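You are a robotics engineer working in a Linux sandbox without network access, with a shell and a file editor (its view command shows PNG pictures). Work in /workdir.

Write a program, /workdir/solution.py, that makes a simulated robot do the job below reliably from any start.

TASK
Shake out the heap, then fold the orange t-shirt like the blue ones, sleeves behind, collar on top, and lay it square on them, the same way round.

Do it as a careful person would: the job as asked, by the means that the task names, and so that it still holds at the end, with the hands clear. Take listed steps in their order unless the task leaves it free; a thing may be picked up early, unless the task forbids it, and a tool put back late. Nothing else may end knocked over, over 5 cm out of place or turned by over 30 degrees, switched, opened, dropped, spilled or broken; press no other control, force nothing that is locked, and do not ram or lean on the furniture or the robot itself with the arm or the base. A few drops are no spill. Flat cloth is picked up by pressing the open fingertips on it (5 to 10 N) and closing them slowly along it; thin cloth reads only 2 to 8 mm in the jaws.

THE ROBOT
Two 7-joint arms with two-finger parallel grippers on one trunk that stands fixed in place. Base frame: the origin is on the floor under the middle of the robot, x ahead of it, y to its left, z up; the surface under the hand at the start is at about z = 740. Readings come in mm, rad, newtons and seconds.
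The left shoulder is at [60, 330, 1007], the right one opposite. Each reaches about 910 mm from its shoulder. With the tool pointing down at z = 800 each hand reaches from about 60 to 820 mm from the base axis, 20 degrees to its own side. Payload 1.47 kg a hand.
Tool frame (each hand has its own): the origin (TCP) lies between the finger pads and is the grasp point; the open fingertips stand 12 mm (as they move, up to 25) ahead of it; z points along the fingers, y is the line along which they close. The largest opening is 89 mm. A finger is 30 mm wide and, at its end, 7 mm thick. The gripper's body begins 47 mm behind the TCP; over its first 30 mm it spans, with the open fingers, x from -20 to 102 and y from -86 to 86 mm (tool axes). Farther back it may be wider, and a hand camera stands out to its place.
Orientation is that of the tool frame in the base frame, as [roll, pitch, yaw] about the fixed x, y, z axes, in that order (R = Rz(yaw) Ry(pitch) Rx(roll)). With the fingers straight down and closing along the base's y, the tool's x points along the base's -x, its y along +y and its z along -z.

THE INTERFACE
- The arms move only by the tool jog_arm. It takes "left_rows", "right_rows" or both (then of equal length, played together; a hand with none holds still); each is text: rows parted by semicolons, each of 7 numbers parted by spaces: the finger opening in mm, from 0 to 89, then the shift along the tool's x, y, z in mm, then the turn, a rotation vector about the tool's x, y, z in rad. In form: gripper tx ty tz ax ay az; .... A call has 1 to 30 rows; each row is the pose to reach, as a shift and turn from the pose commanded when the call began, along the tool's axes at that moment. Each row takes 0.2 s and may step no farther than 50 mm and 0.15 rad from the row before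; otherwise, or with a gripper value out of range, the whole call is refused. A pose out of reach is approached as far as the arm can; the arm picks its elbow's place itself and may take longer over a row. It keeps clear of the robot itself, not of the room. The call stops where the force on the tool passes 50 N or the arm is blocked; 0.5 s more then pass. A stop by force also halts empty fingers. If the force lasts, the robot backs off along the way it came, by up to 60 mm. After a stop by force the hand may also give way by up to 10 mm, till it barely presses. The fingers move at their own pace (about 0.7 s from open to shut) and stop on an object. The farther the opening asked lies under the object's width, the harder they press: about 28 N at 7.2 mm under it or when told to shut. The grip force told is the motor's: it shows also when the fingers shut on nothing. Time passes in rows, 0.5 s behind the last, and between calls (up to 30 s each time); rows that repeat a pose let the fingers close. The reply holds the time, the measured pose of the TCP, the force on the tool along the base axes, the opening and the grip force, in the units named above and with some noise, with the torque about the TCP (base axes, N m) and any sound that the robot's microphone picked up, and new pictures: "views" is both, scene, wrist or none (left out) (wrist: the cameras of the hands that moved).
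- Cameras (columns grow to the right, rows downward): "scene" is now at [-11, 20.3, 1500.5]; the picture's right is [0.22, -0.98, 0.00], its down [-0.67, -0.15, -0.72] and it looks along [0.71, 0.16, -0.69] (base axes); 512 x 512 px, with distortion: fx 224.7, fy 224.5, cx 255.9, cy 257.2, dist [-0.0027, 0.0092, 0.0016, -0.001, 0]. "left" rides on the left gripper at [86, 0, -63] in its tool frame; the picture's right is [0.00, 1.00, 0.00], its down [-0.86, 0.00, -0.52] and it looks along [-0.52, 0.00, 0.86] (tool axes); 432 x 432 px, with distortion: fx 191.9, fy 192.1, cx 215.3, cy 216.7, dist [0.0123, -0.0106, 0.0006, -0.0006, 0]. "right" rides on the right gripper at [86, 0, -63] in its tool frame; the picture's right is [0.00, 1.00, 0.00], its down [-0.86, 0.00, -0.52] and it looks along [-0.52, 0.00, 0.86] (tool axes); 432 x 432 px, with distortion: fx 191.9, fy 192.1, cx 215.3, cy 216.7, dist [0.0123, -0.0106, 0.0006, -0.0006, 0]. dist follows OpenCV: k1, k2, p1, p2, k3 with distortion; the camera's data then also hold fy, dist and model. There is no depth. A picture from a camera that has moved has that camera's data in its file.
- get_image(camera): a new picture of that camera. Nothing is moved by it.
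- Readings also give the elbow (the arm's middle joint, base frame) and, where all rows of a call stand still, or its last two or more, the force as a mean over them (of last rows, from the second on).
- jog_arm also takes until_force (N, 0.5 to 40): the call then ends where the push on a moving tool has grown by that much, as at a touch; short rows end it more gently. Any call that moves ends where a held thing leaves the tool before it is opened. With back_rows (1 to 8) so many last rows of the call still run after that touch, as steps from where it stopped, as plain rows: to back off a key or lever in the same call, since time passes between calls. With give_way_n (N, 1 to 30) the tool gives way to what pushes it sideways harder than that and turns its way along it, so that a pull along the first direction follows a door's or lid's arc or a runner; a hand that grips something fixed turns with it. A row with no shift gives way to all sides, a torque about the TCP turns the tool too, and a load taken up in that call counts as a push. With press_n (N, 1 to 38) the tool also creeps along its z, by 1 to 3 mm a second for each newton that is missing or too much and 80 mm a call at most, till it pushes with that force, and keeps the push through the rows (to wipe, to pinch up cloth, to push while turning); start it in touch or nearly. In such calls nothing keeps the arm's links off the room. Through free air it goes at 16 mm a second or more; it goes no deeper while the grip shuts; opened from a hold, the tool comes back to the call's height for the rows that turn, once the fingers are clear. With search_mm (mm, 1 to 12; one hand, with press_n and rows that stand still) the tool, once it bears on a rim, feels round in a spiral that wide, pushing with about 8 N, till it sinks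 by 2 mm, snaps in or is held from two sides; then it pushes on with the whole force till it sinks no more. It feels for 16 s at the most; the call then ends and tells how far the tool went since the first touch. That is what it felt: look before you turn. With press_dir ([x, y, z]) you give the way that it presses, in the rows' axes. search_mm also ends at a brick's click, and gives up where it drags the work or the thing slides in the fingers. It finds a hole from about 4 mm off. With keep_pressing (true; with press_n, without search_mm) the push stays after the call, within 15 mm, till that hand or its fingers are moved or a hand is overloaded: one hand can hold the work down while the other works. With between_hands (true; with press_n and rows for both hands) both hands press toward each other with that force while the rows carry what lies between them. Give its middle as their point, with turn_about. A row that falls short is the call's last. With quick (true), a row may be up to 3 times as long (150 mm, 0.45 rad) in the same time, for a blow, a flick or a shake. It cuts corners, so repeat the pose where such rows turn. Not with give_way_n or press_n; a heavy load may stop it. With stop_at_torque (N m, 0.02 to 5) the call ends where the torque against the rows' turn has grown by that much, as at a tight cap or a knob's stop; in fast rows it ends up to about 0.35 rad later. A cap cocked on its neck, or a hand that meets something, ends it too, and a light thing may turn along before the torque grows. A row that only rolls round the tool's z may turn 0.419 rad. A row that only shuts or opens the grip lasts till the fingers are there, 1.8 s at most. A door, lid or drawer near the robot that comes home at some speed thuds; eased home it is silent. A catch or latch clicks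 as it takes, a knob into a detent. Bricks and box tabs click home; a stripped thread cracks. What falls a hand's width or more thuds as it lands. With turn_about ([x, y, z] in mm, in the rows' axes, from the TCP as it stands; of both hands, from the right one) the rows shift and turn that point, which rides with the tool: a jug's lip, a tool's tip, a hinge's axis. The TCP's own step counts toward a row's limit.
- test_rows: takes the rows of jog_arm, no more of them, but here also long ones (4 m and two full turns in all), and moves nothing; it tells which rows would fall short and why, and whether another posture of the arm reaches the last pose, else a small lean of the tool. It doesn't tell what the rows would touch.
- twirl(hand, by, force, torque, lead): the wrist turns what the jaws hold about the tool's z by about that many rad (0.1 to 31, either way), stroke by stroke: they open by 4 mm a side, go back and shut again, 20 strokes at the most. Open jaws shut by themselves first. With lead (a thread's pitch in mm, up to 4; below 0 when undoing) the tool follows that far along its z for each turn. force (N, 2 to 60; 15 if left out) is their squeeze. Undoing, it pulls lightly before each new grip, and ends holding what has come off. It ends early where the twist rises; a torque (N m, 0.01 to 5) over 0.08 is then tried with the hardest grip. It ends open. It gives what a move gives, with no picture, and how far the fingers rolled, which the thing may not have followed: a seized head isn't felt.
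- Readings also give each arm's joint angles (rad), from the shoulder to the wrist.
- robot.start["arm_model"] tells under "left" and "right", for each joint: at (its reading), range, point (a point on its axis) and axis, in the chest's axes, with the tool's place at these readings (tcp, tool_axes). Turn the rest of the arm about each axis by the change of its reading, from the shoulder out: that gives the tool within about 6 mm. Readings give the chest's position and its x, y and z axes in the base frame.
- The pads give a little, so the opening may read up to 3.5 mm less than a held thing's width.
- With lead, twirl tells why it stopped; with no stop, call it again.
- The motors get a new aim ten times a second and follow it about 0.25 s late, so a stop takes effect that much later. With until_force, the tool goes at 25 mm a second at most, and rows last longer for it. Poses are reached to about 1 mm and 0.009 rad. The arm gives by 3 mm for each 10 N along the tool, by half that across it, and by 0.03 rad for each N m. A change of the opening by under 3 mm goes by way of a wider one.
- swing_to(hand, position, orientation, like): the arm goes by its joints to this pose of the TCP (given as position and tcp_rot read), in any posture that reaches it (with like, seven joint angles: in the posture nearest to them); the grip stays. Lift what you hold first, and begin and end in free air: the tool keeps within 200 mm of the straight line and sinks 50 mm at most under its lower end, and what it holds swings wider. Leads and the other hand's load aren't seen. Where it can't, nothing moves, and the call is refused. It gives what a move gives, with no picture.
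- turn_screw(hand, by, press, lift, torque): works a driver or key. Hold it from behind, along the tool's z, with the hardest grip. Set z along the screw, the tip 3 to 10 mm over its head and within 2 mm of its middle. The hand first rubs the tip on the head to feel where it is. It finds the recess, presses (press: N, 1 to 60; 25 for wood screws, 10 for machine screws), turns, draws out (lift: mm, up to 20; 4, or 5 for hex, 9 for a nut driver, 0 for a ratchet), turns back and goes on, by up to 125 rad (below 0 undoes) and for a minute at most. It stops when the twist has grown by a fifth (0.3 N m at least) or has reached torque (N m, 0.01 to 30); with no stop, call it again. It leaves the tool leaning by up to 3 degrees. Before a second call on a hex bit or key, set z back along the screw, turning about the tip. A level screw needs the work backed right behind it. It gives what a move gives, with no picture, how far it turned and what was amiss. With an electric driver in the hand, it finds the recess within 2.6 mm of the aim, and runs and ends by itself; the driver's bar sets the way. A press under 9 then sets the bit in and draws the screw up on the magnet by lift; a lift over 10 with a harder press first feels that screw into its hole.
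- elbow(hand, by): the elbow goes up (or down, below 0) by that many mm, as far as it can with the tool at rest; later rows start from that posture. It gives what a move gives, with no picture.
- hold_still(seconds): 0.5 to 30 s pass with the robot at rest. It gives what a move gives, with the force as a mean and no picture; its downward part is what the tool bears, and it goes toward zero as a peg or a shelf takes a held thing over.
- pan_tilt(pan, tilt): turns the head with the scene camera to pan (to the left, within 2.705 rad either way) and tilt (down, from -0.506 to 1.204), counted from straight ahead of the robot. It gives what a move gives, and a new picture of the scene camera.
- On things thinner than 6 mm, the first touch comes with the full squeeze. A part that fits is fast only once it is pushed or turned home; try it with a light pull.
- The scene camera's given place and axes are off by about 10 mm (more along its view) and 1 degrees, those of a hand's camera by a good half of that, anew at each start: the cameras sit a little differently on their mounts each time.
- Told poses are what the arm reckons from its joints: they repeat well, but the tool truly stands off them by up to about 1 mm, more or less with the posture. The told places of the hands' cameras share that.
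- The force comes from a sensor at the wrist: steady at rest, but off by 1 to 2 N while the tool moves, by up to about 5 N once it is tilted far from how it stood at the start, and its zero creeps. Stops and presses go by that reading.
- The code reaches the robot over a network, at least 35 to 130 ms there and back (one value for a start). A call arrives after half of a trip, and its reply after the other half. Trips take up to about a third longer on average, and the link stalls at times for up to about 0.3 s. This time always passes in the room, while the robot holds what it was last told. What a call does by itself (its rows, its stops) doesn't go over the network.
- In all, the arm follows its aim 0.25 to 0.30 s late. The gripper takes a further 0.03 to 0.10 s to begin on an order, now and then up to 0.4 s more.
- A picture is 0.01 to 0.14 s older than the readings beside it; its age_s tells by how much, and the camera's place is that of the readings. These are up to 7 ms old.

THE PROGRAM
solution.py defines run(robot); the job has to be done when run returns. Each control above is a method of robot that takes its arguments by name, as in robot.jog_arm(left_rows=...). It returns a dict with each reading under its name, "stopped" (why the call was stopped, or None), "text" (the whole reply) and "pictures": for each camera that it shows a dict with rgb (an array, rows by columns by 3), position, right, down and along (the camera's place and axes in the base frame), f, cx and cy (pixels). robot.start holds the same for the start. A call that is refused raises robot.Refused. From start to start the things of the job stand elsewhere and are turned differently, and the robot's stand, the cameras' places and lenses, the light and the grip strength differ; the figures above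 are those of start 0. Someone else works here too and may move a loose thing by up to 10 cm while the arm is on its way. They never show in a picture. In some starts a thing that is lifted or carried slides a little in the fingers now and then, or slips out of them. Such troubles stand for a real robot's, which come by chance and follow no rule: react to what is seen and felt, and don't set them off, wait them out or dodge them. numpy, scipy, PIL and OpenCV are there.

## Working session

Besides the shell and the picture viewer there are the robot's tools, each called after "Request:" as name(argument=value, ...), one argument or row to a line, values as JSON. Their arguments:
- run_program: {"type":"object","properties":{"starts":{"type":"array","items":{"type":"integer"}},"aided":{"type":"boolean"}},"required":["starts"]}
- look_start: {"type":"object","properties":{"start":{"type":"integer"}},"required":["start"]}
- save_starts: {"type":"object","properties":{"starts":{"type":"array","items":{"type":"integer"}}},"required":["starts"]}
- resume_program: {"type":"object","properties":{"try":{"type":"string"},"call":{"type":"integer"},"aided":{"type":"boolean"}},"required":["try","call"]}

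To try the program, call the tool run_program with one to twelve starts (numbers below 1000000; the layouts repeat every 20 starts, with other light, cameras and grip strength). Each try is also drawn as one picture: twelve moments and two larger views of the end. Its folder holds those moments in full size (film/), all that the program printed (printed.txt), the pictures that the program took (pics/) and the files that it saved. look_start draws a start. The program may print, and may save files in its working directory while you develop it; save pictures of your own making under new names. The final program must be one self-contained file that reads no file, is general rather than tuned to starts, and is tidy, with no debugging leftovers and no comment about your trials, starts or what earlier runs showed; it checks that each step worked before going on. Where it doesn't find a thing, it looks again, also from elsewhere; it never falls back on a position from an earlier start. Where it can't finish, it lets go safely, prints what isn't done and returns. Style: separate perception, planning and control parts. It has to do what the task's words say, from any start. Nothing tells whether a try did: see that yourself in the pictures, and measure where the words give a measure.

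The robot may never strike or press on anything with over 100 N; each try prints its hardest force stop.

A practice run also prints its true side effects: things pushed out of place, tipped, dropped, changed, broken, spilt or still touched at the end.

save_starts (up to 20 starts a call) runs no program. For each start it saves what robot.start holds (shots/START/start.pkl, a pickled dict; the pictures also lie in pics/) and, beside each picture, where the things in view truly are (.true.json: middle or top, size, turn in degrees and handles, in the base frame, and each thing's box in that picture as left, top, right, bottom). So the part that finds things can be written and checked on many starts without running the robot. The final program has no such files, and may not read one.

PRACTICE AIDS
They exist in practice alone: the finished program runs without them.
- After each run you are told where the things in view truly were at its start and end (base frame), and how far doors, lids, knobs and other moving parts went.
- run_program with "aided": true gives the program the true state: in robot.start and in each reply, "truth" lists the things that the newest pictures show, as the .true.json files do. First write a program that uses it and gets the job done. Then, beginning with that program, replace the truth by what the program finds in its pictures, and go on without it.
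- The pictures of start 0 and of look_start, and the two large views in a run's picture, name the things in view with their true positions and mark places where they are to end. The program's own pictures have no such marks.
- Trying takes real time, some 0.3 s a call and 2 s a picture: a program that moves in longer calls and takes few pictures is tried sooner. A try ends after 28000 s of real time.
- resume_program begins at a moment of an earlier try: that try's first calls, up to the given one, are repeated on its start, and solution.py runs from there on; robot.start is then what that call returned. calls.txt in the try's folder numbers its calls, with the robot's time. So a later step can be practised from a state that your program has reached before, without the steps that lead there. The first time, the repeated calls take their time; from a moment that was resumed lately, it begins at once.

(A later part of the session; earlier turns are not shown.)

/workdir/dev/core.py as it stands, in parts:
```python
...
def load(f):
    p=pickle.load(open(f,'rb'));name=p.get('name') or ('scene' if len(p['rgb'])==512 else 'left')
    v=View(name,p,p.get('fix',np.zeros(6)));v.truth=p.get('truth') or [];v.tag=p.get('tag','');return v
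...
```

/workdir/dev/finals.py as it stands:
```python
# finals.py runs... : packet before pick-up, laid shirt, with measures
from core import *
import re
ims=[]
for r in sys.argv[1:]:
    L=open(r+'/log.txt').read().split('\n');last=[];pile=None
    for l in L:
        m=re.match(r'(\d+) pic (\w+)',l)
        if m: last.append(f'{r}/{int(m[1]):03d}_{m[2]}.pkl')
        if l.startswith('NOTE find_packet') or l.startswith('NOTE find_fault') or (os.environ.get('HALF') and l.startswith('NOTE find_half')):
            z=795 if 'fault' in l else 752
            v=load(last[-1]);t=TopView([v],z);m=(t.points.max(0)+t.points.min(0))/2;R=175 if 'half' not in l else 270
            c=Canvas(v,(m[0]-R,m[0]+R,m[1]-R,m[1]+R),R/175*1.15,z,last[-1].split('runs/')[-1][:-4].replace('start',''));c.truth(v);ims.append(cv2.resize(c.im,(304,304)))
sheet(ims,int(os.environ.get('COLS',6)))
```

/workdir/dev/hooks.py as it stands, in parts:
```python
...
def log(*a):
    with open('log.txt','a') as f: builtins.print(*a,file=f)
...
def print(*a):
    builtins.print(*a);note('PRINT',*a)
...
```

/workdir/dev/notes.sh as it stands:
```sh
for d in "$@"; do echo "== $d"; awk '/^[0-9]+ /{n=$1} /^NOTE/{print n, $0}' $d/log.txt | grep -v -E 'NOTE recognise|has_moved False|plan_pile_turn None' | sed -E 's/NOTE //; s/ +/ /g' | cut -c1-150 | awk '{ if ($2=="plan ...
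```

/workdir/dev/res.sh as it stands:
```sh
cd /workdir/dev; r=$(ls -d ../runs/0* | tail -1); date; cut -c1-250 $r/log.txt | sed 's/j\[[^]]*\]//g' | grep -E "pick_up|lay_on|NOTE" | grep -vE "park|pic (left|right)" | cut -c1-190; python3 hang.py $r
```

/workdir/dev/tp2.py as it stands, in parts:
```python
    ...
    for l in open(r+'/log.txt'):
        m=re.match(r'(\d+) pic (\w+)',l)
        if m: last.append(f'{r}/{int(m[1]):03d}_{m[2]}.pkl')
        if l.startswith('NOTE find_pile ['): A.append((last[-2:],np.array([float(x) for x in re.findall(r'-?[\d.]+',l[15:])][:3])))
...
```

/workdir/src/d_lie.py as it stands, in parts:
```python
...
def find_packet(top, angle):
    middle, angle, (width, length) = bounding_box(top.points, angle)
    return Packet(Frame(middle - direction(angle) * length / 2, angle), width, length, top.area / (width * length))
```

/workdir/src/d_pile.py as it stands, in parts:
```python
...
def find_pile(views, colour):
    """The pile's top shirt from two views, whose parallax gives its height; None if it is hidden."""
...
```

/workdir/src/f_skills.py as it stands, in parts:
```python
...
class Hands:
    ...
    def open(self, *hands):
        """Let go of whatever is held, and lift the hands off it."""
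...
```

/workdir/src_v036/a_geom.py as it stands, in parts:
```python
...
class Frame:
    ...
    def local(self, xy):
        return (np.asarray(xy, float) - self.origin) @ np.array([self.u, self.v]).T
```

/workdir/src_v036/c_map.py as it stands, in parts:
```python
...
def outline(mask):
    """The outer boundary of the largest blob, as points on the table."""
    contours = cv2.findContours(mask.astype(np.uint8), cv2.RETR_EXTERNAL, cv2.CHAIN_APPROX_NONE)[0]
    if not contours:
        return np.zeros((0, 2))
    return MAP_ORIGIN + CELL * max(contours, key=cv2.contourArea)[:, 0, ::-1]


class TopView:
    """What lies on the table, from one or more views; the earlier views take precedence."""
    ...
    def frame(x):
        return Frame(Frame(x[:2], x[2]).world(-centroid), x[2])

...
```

```bash
cd /workdir/dev; sh notes.sh ../runs/045_* | grep -v "find_crease\|plan_pile"; python3 finals.py ../runs/045_*
```

```text
== ../runs/045_start184
|21:None 582 |58:cuffs 563 |76:hem 354 90 find_laid_out [399.6 94. ] 0.014 fit 0.958 drop 27.952 print False
96 find_half_folded [395.9 86.4] 0.032 253.443
126 find_pile [ 648.8 -475.5] -0.381 [214.5 240.1 777.9] [ 3.4 -38.4] bulge 7.632 fill 0.895
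137 find_pile [ 630.7 -359.1] 0.473 [214.4 238.5 778.5] [ 3.8 -37.5] bulge 8.188 fill 0.9
140 find_packet [395.4 87.4] 0.032 227.088 259.488 0.92
160 find_pile [ 624.5 -351.2] 0.526 [225.4 249. 809.3] [ -7.2 -34.8] bulge 11.547 fill 0.86
160 find_fault None edges [ -2.3 -10.7] [15.6 8.2] 0.053
175 find_pile [ 628. -451.7] -0.426 [223.5 249.9 810.3] [ -5.9 -34.5] bulge 12.706 fill 0.862
== ../runs/045_start185
|20:None 580 |57:cuffs 547 |73:hem 356 87 find_laid_out [387.8 129. ] 0.033 fit 0.945 drop 31.831 print False
96 find_half_folded [386.4 116.9] 0.044 251.47
124 find_pile [ 652.6 -298.3] 0.51 [216.1 238.8 776.4] [ 3.2 -37.6] bulge 7.151 fill 0.9
127 find_packet [386.6 113.2] 0.064 227.995 261.472 0.905
147 find_pile [ 643.2 -297.1] 0.504 [221.2 239.1 813.6] [ 4.3 -38.9] bulge 8.128 fill 0.886
147 find_fault None edges [ 3.9 -8.7] [ 7.6 -5.3] -0.006
== ../runs/045_start186
|21:None 582 |58:cuffs 518 |75:hem 357 89 find_laid_out [406.2 92. ] 0.018 fit 0.929 drop 23.812 print False
96 find_half_folded [400.3 91.8] 0.01 252.999
124 find_pile [ 482.2 -406.8] 0.075 [216.3 239.9 776.9] [ 3.6 -37.3] bulge 6.759 fill 0.899
127 find_packet [399. 95.] -0.0 224.02 260.024 0.922
146 find_pile [ 468.5 -402.8] 0.11 [217.1 248.4 812.1] [ -9.1 -31. ] bulge 11.242 fill 0.877
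146 find_fault None edges [ 1.8 -14.2] [ 4. -8.1] 0.036
== ../runs/045_start187
|20:None 547 |57:cuffs 520 |73:hem 360 89 find_laid_out [405. 86.1] 0.032 fit 0.958 drop 24.556 print False
96 find_half_folded [399.3 89. ] 0.019 245.798
124 find_pile [ 484.9 -414.3] 0.179 [214. 236.9 779. ] [ 3.1 -37.8] bulge 7.247 fill 0.898
127 find_packet [396.8 95.9] -0.011 227.198 256.053 0.918
146 find_pile [ 477.5 -419.3] 0.168 [225.2 243.2 819.3] [ -2.9 -22.6] bulge 15.729 fill 0.837
146 find_fault is not a rectangle edges [ -8.5 -12.5] [ 3.4 -1.4] -0.011
146 PRINT Setback: the shirt is not a rectangle.
|163:None 553 |200:hem 331 386 232 find_laid_out [445.4 203.3] -0.256 fit 0.865 drop 39.387 print False
387 |243:cuffs 563 |260:hem 357 274 find_laid_out [400.5 77. ] 0.052 fit 0.936 drop 25.332 print False
280 find_half_folded [391.2 83.1] 0.026 250.003
311 find_pile [ 484.8 -414.5] 0.186 [213.5 237.6 777.5] [ 3.9 -37.7] bulge 6.403 fill 0.901
314 find_packet [388.8 82. ] 0.026 216.826 260.685 0.912
334 find_pile [ 478.4 -418.2] 0.186 [210. 240.9 820.3] [ 6.9 -30.3] bulge 9.972 fill 0.877
334 find_fault None edges [ 0. -8.7] [-3.5 -4.3] 0.0
== ../runs/045_start188
|20:None 538 |57:cuffs 526 |75:hem 362 349 112 find_laid_out [408.1 86. ] 0.088 fit 0.934 drop 25.641 print False
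119 find_half_folded [398.7 93.9] 0.052 244.475
148 find_pile [ 496.4 -297.5] -0.263 [216.1 240. 773.6] [ 5.1 -38. ] bulge 6.376 fill 0.898
151 find_packet [394.7 98.9] 0.042 213.27 254.424 0.919
170 find_pile [ 497.4 -290. ] -0.22 [207.8 250.4 814.1] [ 3.8 -31.9] bulge 13.095 fill 0.827
170 find_fault is not a rectangle edges [ 7.1 -4.4] [-0.5 4.4] 0.043
170 PRINT Setback: the shirt is not a rectangle.
|187:None 504 |226:cuffs 568 |242:hem 361 356 272 find_laid_out [385.5 104.5] 0.043 fit 0.929 drop 35.216 print False
280 find_half_folded [383. 102.3] 0.016 253.349
308 find_pile [ 494.8 -298.7] -0.261 [213. 237.7 778.3] [ 5.1 -37.6] bulge 6.193 fill 0.901
311 find_packet [382.3 103.7] -0.014 220.671 255.812 0.935
335 find_pile [ 490.1 -292.7] -0.239 [213.4 241. 811.4] [ 0.6 -25.9] bulge 10.953 fill 0.865
335 find_fault None edges [ 2.3 -8.8] [ 3.3 -1.7] 0.022
== ../runs/045_start189
|20:None 559 |57:hem 368 368 87 find_laid_out [436.3 128.5] -0.07 fit 0.887 drop 15.586 print False
92 find_laid_out [402.9 136. ] -0.082 fit 0.9 drop 26.203 print False
97 find_laid_out [400.6 134. ] -0.077 fit 0.902 drop 26.853 print False
369 |108:None 578 |147:cuffs 472 |165:hem 354 181 find_laid_out [402.6 83.5] 0.038 fit 0.925 drop 27.583 print False
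188 find_half_folded [398.9 71.3] 0.045 247.854
216 find_pile [ 629.5 -395.1] -0.274 [213.2 238. 776.1] [ 5.2 -37.9] bulge 6.249 fill 0.901
227 find_pile [ 615.9 -316.9] 0.342 [211.8 237.3 777.1] [ 5.1 -37.3] bulge 7.005 fill 0.901
230 find_packet [399.3 71.5] 0.065 233.113 253.954 0.919
249 find_pile [ 610.7 -316.5] 0.354 [233.3 248. 807.2] [ -6.1 -29.1] bulge 6.426 fill 0.889
249 find_fault is not of the size of the blue ones edges [ -7.7 -11. ] [12.2 3.4] 0.011
249 PRINT Setback: the shirt is not of the size of the blue ones.
250 PRINT Not done: the orange t-shirt does not lie neatly folded on the pile.
261 find_pile [ 608.1 -381.1] -0.334 [235.2 250.8 804. ] [ -4.6 -29.1] bulge 7.947 fill 0.892
== ../runs/045_start190
|21:None 517 |58:hem 289 291 |83:None 577 |120:cuffs 481 |136:hem 357 152 find_laid_out [399. 99.5] 0.001 fit 0.907 drop 39.125 print False
158 find_half_folded [396.9 99.4] 0.016 247.986
186 find_pile [ 606.3 -378.9] -0.199 [216.7 240.6 770.6] [ 4.9 -37.8] bulge 6.45 fill 0.9
197 find_pile [ 596.4 -322. ] 0.253 [216.3 239.7 769.5] [ 4.3 -38. ] bulge 8.551 fill 0.898
200 find_packet [395.3 99.9] 0.026 231.582 256.289 0.901
218 find_pile [ 588.8 -314.9] 0.324 [233.3 255.1 803.6] [-26.6 -29.8] bulge 19.223 fill 0.825
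218 find_fault is not a rectangle edges [-5.9 -8.7] [13.2 4.9] 0.071
218 PRINT Setback: the shirt is not a rectangle.
219 PRINT Not done: the orange t-shirt does not lie neatly folded on the pile.
230 find_pile [ 592.2 -364.2] -0.201 [235.8 256. 799.9] [-23.9 -30.5] bulge 16.814 fill 0.832
== ../runs/045_start191
|20:None 539 |57:cuffs 555 |73:hem 353 88 find_laid_out [406.4 77. ] 0.053 fit 0.95 drop 31.533 print False
95 find_half_folded [396.4 74.5] 0.06 246.154
123 find_pile [ 497.2 -372.7] -0.436 [214.7 239.3 775.7] [ 6.3 -37.8] bulge 5.877 fill 0.902
134 find_pile [ 501.5 -332.6] -0.135 [215.3 239.8 774.7] [ 4.4 -37.9] bulge 7.892 fill 0.896
137 find_packet [393.6 89.3] 0.03 255.307 254.442 0.901
137 PRINT Setback: the folds are askew.
|143:None 585 |182:cuffs 551 |198:hem 363 398 401 |242:cuffs 462 |263:hem 373 277 find_laid_out [383.7 63.5] 0.08 fit 0.934 drop 33.16 print False
283 find_half_folded [379. 57.8] 0.08 253.71
311 find_pile [ 500.9 -333.3] -0.12 [214.5 239.9 774.4] [ 5.4 -37.6] bulge 6.565 fill 0.902
314 find_packet [379.8 59.9] 0.07 213.096 258.636 0.925
333 find_pile [ 491.9 -321.9] -0.098 [201.8 241.2 815.2] [ 5.9 -32.3] bulge 8.621 fill 0.879
333 find_fault None edges [15.1 -8.9] [ 2.2 -9.3] 0.021
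347 find_pile [ 484.1 -356.3] -0.466 [202.3 241. 814.6] [ 7.4 -33.4] bulge 8.821 fill 0.878
== ../runs/045_start192
|21:None 483 |63:None 563 |103:None 581 |141:cuffs 563 |159:hem 356 357 192 find_laid_out [397. 96.5] 0.008 fit 0.929 drop 29.856 print False
199 find_half_folded [392.6 92.9] 0.009 237.202
227 find_pile [ 464.9 -340.1] 0.086 [217.1 239.9 775.7] [ 3.6 -37.3] bulge 6.573 fill 0.901
230 find_packet [381.6 94.1] -0.001 217.998 253.409 0.918
250 find_pile [ 455.5 -331.8] 0.118 [213.3 250.1 811.1] [ -2.8 -42. ] bulge 11.637 fill 0.831
250 find_fault is not a rectangle edges [ 7.5 -12. ] [ 4. -0.8] 0.032
250 PRINT Setback: the shirt is not a rectangle.
251 PRINT Not done: the orange t-shirt does not lie neatly folded on the pile.
== ../runs/045_start197
|21:None 571 |58:cuffs 483 |76:hem 360 90 find_laid_out [401.7 121.5] -0.022 fit 0.93 drop 27.884 print False
96 find_half_folded [395.7 112.7] -0.007 249.744
124 find_pile [ 573.2 -313.2] -0.278 [213.1 238.1 775.7] [ 5.7 -37.3] bulge 5.606 fill 0.902
135 find_pile [ 572.9 -281.5] -0.053 [216.1 240.6 773.9] [ 3.7 -37.9] bulge 7.095 fill 0.892
138 find_packet [395.1 119.4] 0.003 226.142 256.188 0.913
156 find_pile [ 560.1 -271. ] -0.001 [228.2 246. 802.7] [-22.4 -30.5] bulge 11.905 fill 0.888
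156 find_fault does not show its collar in the middle edges [ -1. -12.4] [18.5 -6.3] 0.052
156 PRINT Setback: the shirt does not show its collar in the middle.
|173:None 543 |210:None 546 |248:hem 348 361 280 find_laid_out [402. 116.5] 0.022 fit 0.924 drop 33.643 print False
287 find_half_folded [393.4 119.8] 0.014 254.999
315 find_pile [ 572. -284.1] -0.002 [210.4 241.9 774.5] [ 7.6 -36.9] bulge 3.942 fill 0.905
318 find_packet [392.5 117.3] 0.014 234.265 257.764 0.904
336 find_pile [ 568.2 -283.2] 0.013 [248.2 248.8 802.1] [ 40.6 -30.3] bulge 11.521 fill 0.85
336 find_fault is not of the size of the blue ones edges [-18.7 -9.2] [20.9 3.1] 0.015
336 PRINT Setback: the shirt is not of the size of the blue ones.
337 PRINT Not done: the orange t-shirt does not lie neatly folded on the pile.
348 find_pile [ 562.5 -311.3] -0.304 [248.5 252.3 802.1] [ 40.4 -30.9] bulge 10.774 fill 0.84
== ../runs/045_start199
|20:None 473 |62:None 580 |102:cuffs 551 |120:hem 363 134 find_laid_out [406.1 70.3] 0.068 fit 0.95 drop 23.476 print False
140 find_half_folded [400.2 77.8] 0.045 246.004
169 find_pile [ 497.9 -378.1] -0.436 [214. 238.4 775.8] [ 5.3 -38.1] bulge 6.644 fill 0.897
180 find_pile [ 501.5 -341.5] -0.131 [213.1 238.9 774.8] [ 5.8 -37.4] bulge 6.157 fill 0.903
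183 find_packet [399.2 93.6] 0.025 231.926 251.46 0.929
203 find_pile [ 500.9 -333.9] -0.097 [227.4 252.4 810.6] [-11.2 -29.1] bulge 11.429 fill 0.86
203 find_fault None edges [-1.7 -4.8] [16. 9.2] 0.034
217 find_pile [ 491.5 -370.4] -0.355 [226.9 252.5 811.6] [-10.9 -29. ] bulge 12.521 fill 0.861
== ../runs/045_start202
|20:None 572 |57:cuffs 487 |73:hem 363 87 find_laid_out [405.9 85.9] 0.033 fit 0.95 drop 27.758 print False
94 find_half_folded [402.5 86.5] 0.016 248.597
122 find_pile [ 539.9 -480.5] 0.266 [214.8 237.8 774.1] [ 3.5 -37.4] bulge 6.786 fill 0.9
134 find_pile [ 531.4 -464.9] 0.418 [213.3 237. 775.4] [ 4. -37.2] bulge 6.418 fill 0.902
137 find_packet [399.2 80.3] -0.004 214.273 258.248 0.927
157 find_pile [ 530.1 -467. ] 0.404 [219.2 252.7 809.7] [ -7.3 -26.8] bulge 15.583 fill 0.864
157 find_fault has something sticking out edges [ -2.7 -12. ] [1.2 8.1] -0.014
157 PRINT Setback: the shirt has something sticking out.
|175:None 528 |212:cuffs 546 |230:hem 357 244 find_laid_out [388.5 90. ] 0.022 fit 0.956 drop 31.93 print False
250 find_half_folded [385. 81.3] 0.025 253.756
279 find_pile [ 531.4 -464.8] 0.418 [214.3 237.2 774.1] [ 3.9 -37.6] bulge 6.298 fill 0.904
282 find_packet [386.2 88.2] 0.005 228.115 258.269 0.917
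303 find_pile [ 527.3 -471.7] 0.38 [227.5 244.5 810.2] [ 10.3 -31.3] bulge 22.216 fill 0.839
303 find_fault is not a rectangle edges [ -8.1 -14. ] [ 5.7 -2. ] -0.038
303 PRINT Setback: the shirt is not a rectangle.
304 PRINT Not done: the orange t-shirt does not lie neatly folded on the pile.
```

View /workdir/pics/a.png

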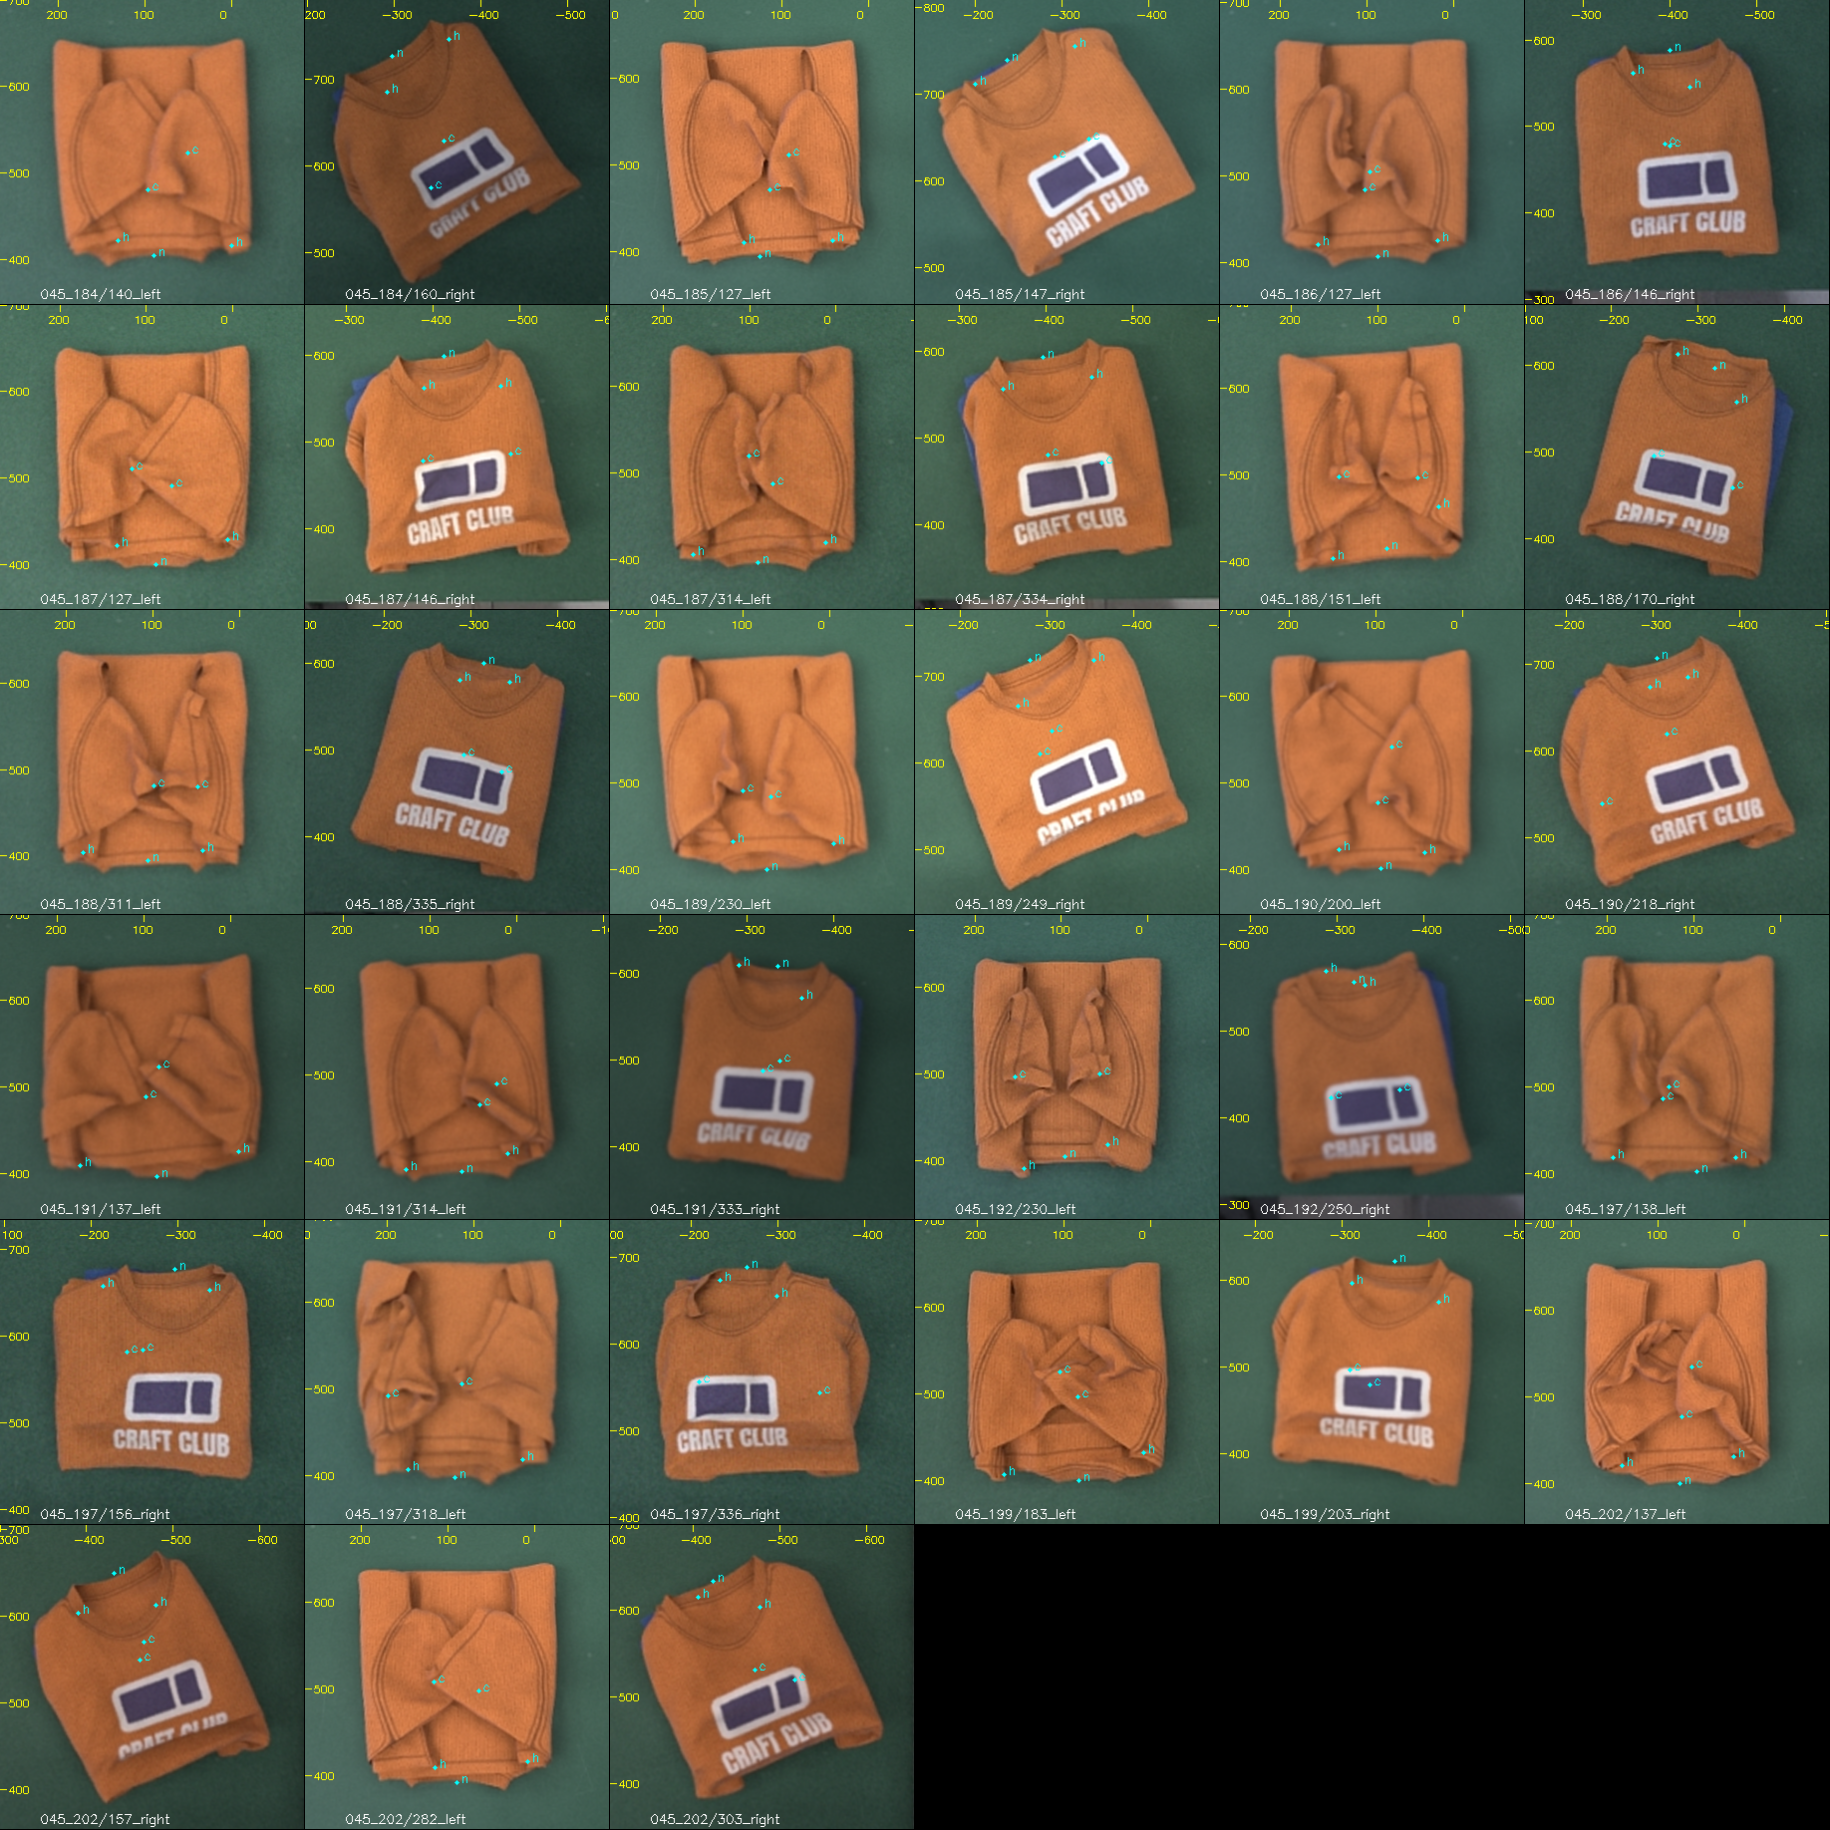

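```bash
cd /workdir/dev; cat > lays.py <<'E'
# lays.py runs: jaw readings and shape measures of each lay-down
from core import *
import re
def shape(p):
    u,v=p.outline.T
    def w(k):
        s=abs(v-k)<5;return u[s].max(),-u[s].min()
    near=[-v[(abs(u-k)<8)&(v<0)].min() if ((abs(u-k)<8)&(v<0)).any() else 0 for k in (80,0,-80)]
    return 'notch %3.0f %3.0f'%(near[0]-near[1],near[2]-near[1]),'half-widths sh %3.0f %3.0f mid %3.0f %3.0f fold %3.0f %3.0f'%(*w(55),*w(-10),*w(-85))
for r in sys.argv[1:]:
    last=[];rec=[]
    for l in open(r+'/log.txt'):
        m=re.match(r'(\d+) pic (\w+)',l)
        if m: last.append(f'{r}/{int(m[1]):03d}_{m[2]}.pkl')
        if l.startswith('NOTE find_packet'):
            rec=[];t=TopView([load(last[-1])],752);pk=find_packet(t,0);u,v=pk.frame.local(t.points).T
            e=[v[abs(u-k)<8].max() for k in (75,0,-75)];pn='pk %3.0f prot %2.0f %2.0f'%(pk.width,e[0]-e[1],e[2]-e[1])
        if re.search(r'\] (pinch_once/pinch/pick_up|reach/pick_up|reach/lay_on)',l):
            w=re.findall(r' w([\d.]+) F\[(.*?)\]',l)
            if len(w)==2 and float(w[0][0])<20: rec.append(f'{w[0][0]}/{w[1][0]}'+('(%.1f)'%((eval(w[1][1])[1]-eval(w[0][1])[1])/2) if 'reach/pick' in l else ''))
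        if l.startswith('NOTE find_fault'):
            p=find_pile([load(f) for f in last[-2:]],is_orange)
            print(last[-1][8:-10].replace('start',''),pn,*shape(p),'fill %.3f'%(cv2.contourArea(p.outline.astype(np.float32))/p.width/p.length),'top %.0f'%p.top,'pu %3.0f'%p.print[0],*rec[:3])
E
python3 lays.py ../runs/034_* ../runs/03[6-9]_* ../runs/04*
```

```text
034_161/204 pk 238 prot -2  4 notch   4   7 half-widths sh 110 109 mid 110 109 fold 106 111 fill 0.889 top 806 pu -13
034_162/166 pk 228 prot  8 -0 notch  17   3 half-widths sh  96 102 mid  98  93 fold  97  90 fill 0.814 top 821 pu  22
034_162/329 pk 205 prot  1  0 notch  -2   7 half-widths sh  99  98 mid  93  94 fold  94  89 fill 0.876 top 818 pu   5
034_163/259 pk 207 prot  1  0 notch  10  -9 half-widths sh  86  94 mid  94  90 fold  91  90 fill 0.874 top 820 pu  12
034_164/143 pk 234 prot -1 -3 notch   6   1 half-widths sh  96 103 mid  93  95 fold 100  98 fill 0.860 top 816 pu  18
034_164/307 pk 203 prot  6  6 notch   9  -0 half-widths sh  77  86 mid  80  85 fold  88  90 fill 0.860 top 825 pu  -7
034_165/132 pk 249 prot -0 -1 notch   8   2 half-widths sh 114 117 mid 113 115 fold 117 112 fill 0.889 top 804 pu   7
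034_166/144 pk 226 prot  1  4 notch  11  14 half-widths sh  97 101 mid  99 104 fold 104 103 fill 0.867 top 816 pu  -5
034_167/148 pk 228 prot  2  4 notch   2  11 half-widths sh  93  88 mid  93  93 fold  96  96 fill 0.879 top 820 pu   1
034_170/176 pk 221 prot -3  1 notch   8   1 half-widths sh 102 101 mid 101 101 fold 100  97 fill 0.893 top 813 pu  -4
036_172/209 pk 234 prot -4 -2 notch   4   3 half-widths sh 112 114 mid 114 110 fold 112 107 fill 0.914 top 807 pu   1 6.7/6.7(0.5) 6.7/6.7 7.0/7.0
036_174/160 pk 249 prot -2 -3 notch  17   4 half-widths sh 113 119 mid 114 115 fold 114 113 fill 0.847 top 805 pu  -1 7.3/5.9(0.2) 6.9/5.3 6.9/5.3
036_174/333 pk 241 prot -2 -3 notch   5   5 half-widths sh 107 107 mid 109 106 fold 104 105 fill 0.904 top 816 pu  -1 5.9/6.3(-0.2) 5.6/5.9 5.9/5.9
036_175/223 pk 238 prot -4 -2 notch  -0   1 half-widths sh 123 123 mid 117 122 fold 115 116 fill 0.909 top 808 pu   0 6.4/4.8(-0.8) 5.9/4.8 5.9/4.8
036_178/182 pk 221 prot  2 -3 notch   0   4 half-widths sh 100 101 mid 102 102 fold 100 102 fill 0.917 top 807 pu -10 6.1/4.4(0.2) 6.1/4.4(0.2) 6.1/4.4(0.0)
036_179/268 pk 231 prot  3 -1 notch   7   6 half-widths sh  94  98 mid  96 102 fold 103 104 fill 0.869 top 812 pu   3 6.8/6.4(-0.2) 6.8/6.4 6.8/6.4
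036_183/330 pk 247 prot  2 -4 notch   2   5 half-widths sh 113 114 mid 111 112 fold 109 114 fill 0.904 top 812 pu  -4 6.4/6.0(-0.5) 6.0/5.2 6.4/5.2
037_177/072 pk 236 prot  3 -1 notch  12   5 half-widths sh 100 107 mid 102 100 fold 105 103 fill 0.871 top 812 pu  11 6.9/6.4(0.7) 6.0/6.4 6.4/6.9
038_183/059 pk 232 prot  0  4 notch  17   8 half-widths sh  97 108 mid 109 106 fold 104 105 fill 0.841 top 816 pu   7 4.3/4.8(-0.4) 4.3/4.3 4.3/4.3
039_183/052 pk 230 prot  4  1 notch  11  11 half-widths sh  95  96 mid  98  97 fold 103 102 fill 0.861 top 819 pu   8 4.3/8.0(-0.9) 4.3/8.0(-0.6) 4.3/8.0(-0.7)
040_183/027 pk 229 prot  4  1 notch  17   9 half-widths sh 114 112 mid 115 115 fold 110 111 fill 0.853 top 812 pu  12 5.2/4.3 4.8/4.1(2.2) 4.8/3.6
041_183/027 pk 229 prot  4  1 notch  17  10 half-widths sh 112 112 mid 111 112 fold 107 113 fill 0.861 top 815 pu   7 5.2/4.1 4.8/3.6(1.5) 4.8/3.2
043_183/027 pk 229 prot  4  1 notch   6   1 half-widths sh 118 119 mid 116 120 fold 111 114 fill 0.876 top 808 pu   4 6.4/5.2 3.2/2.4(-0.8) 3.2/2.4
044_177/031 pk 236 prot  2 -0 notch   6   5 half-widths sh 122 122 mid 117 113 fold 113 107 fill 0.851 top 811 pu   8 5.3/8.1 4.8/4.4(1.2) 4.4/3.9
045_184/160 pk 226 prot  8 -2 notch  11  10 half-widths sh 104 105 mid 112 105 fold 110 110 fill 0.860 top 809 pu  -7 4.3/4.3 4.3/4.0(0.6) 4.3/3.3
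045_185/147 pk 228 prot  9 -1 notch   7   8 half-widths sh 109 106 mid 108 105 fold 103 110 fill 0.886 top 814 pu   4 5.8/8.3 5.0/4.7(0.8) 4.7/4.7
045_186/146 pk 224 prot  4  6 notch   3  11 half-widths sh 104  98 mid 107 106 fold 107 107 fill 0.877 top 812 pu  -9 8.4/8.4 4.8/7.6(1.2) 4.8/7.6
045_187/146 pk 226 prot  5  5 notch   4  15 half-widths sh 104 105 mid 102 107 fold 112 112 fill 0.837 top 819 pu  -3 7.6/6.1 7.2/4.8(0.0) 7.2/4.4
045_187/334 pk 217 prot 12  5 notch   9  11 half-widths sh  98 101 mid  97 104 fold 102 103 fill 0.877 top 820 pu   7 6.1/5.5 5.5/5.1(0.7) 5.5/5.1
045_188/170 pk 213 prot -0  6 notch   1  11 half-widths sh  94  81 mid  98  91 fold 101 102 fill 0.827 top 814 pu   4 5.5/7.9 4.8/4.1(0.5) 4.8/4.1
045_188/335 pk 220 prot -3  3 notch   5   5 half-widths sh  93  96 mid  97 102 fold 104 106 fill 0.865 top 811 pu   1 2.4/7.7 4.3/4.3(0.9) 4.3/4.3
045_189/249 pk 235 prot  4 -3 notch   6   7 half-widths sh 115 116 mid 116 112 fold 114 109 fill 0.889 top 807 pu  -6 5.9/5.0 5.3/4.3(2.5) 5.3/4.3
045_190/218 pk 232 prot  7  5 notch   7  19 half-widths sh 102 107 mid 111 111 fold 115 116 fill 0.825 top 804 pu -27 4.5/6.7 3.9/5.3(0.6) 3.9/4.8
045_191/333 pk 213 prot  7  4 notch   3  10 half-widths sh  97  94 mid  98  96 fold  98 101 fill 0.879 top 815 pu   6 7.1/6.1 5.1/5.4(1.3) 4.8/5.4
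045_192/250 pk 218 prot  0  4 notch   4  10 half-widths sh  99  87 mid 100  95 fold 105 103 fill 0.831 top 811 pu  -3 6.5/8.3 5.2/7.3(2.6) 5.2/7.3
045_197/156 pk 226 prot  6  4 notch   0  10 half-widths sh 113 109 mid 109 113 fold 109 113 fill 0.888 top 803 pu -22 6.7/7.0 6.1/6.4(1.5) 5.1/6.1
045_197/336 pk 234 prot  2 -2 notch   9   5 half-widths sh 116 114 mid 121 123 fold 114 106 fill 0.850 top 802 pu  41 6.7/4.5 6.4/3.5(1.0) 6.1/3.5
045_199/203 pk 232 prot -1  8 notch   3  12 half-widths sh 111 108 mid 108 112 fold 104 113 fill 0.860 top 811 pu -11 7.8/6.3 4.1/6.3(1.4) 4.1/5.9
045_202/157 pk 214 prot  2  6 notch   3  15 half-widths sh 108 102 mid 107 107 fold 100 109 fill 0.864 top 810 pu  -7 8.0/5.1 3.2/4.4(0.3) 3.2/4.4
045_202/303 pk 228 prot  2  6 notch  17  21 half-widths sh 110 106 mid 109 109 fold 107 113 fill 0.839 top 810 pu  10 7.6/5.5 4.4/5.1(0.0) 4.0/5.1
```

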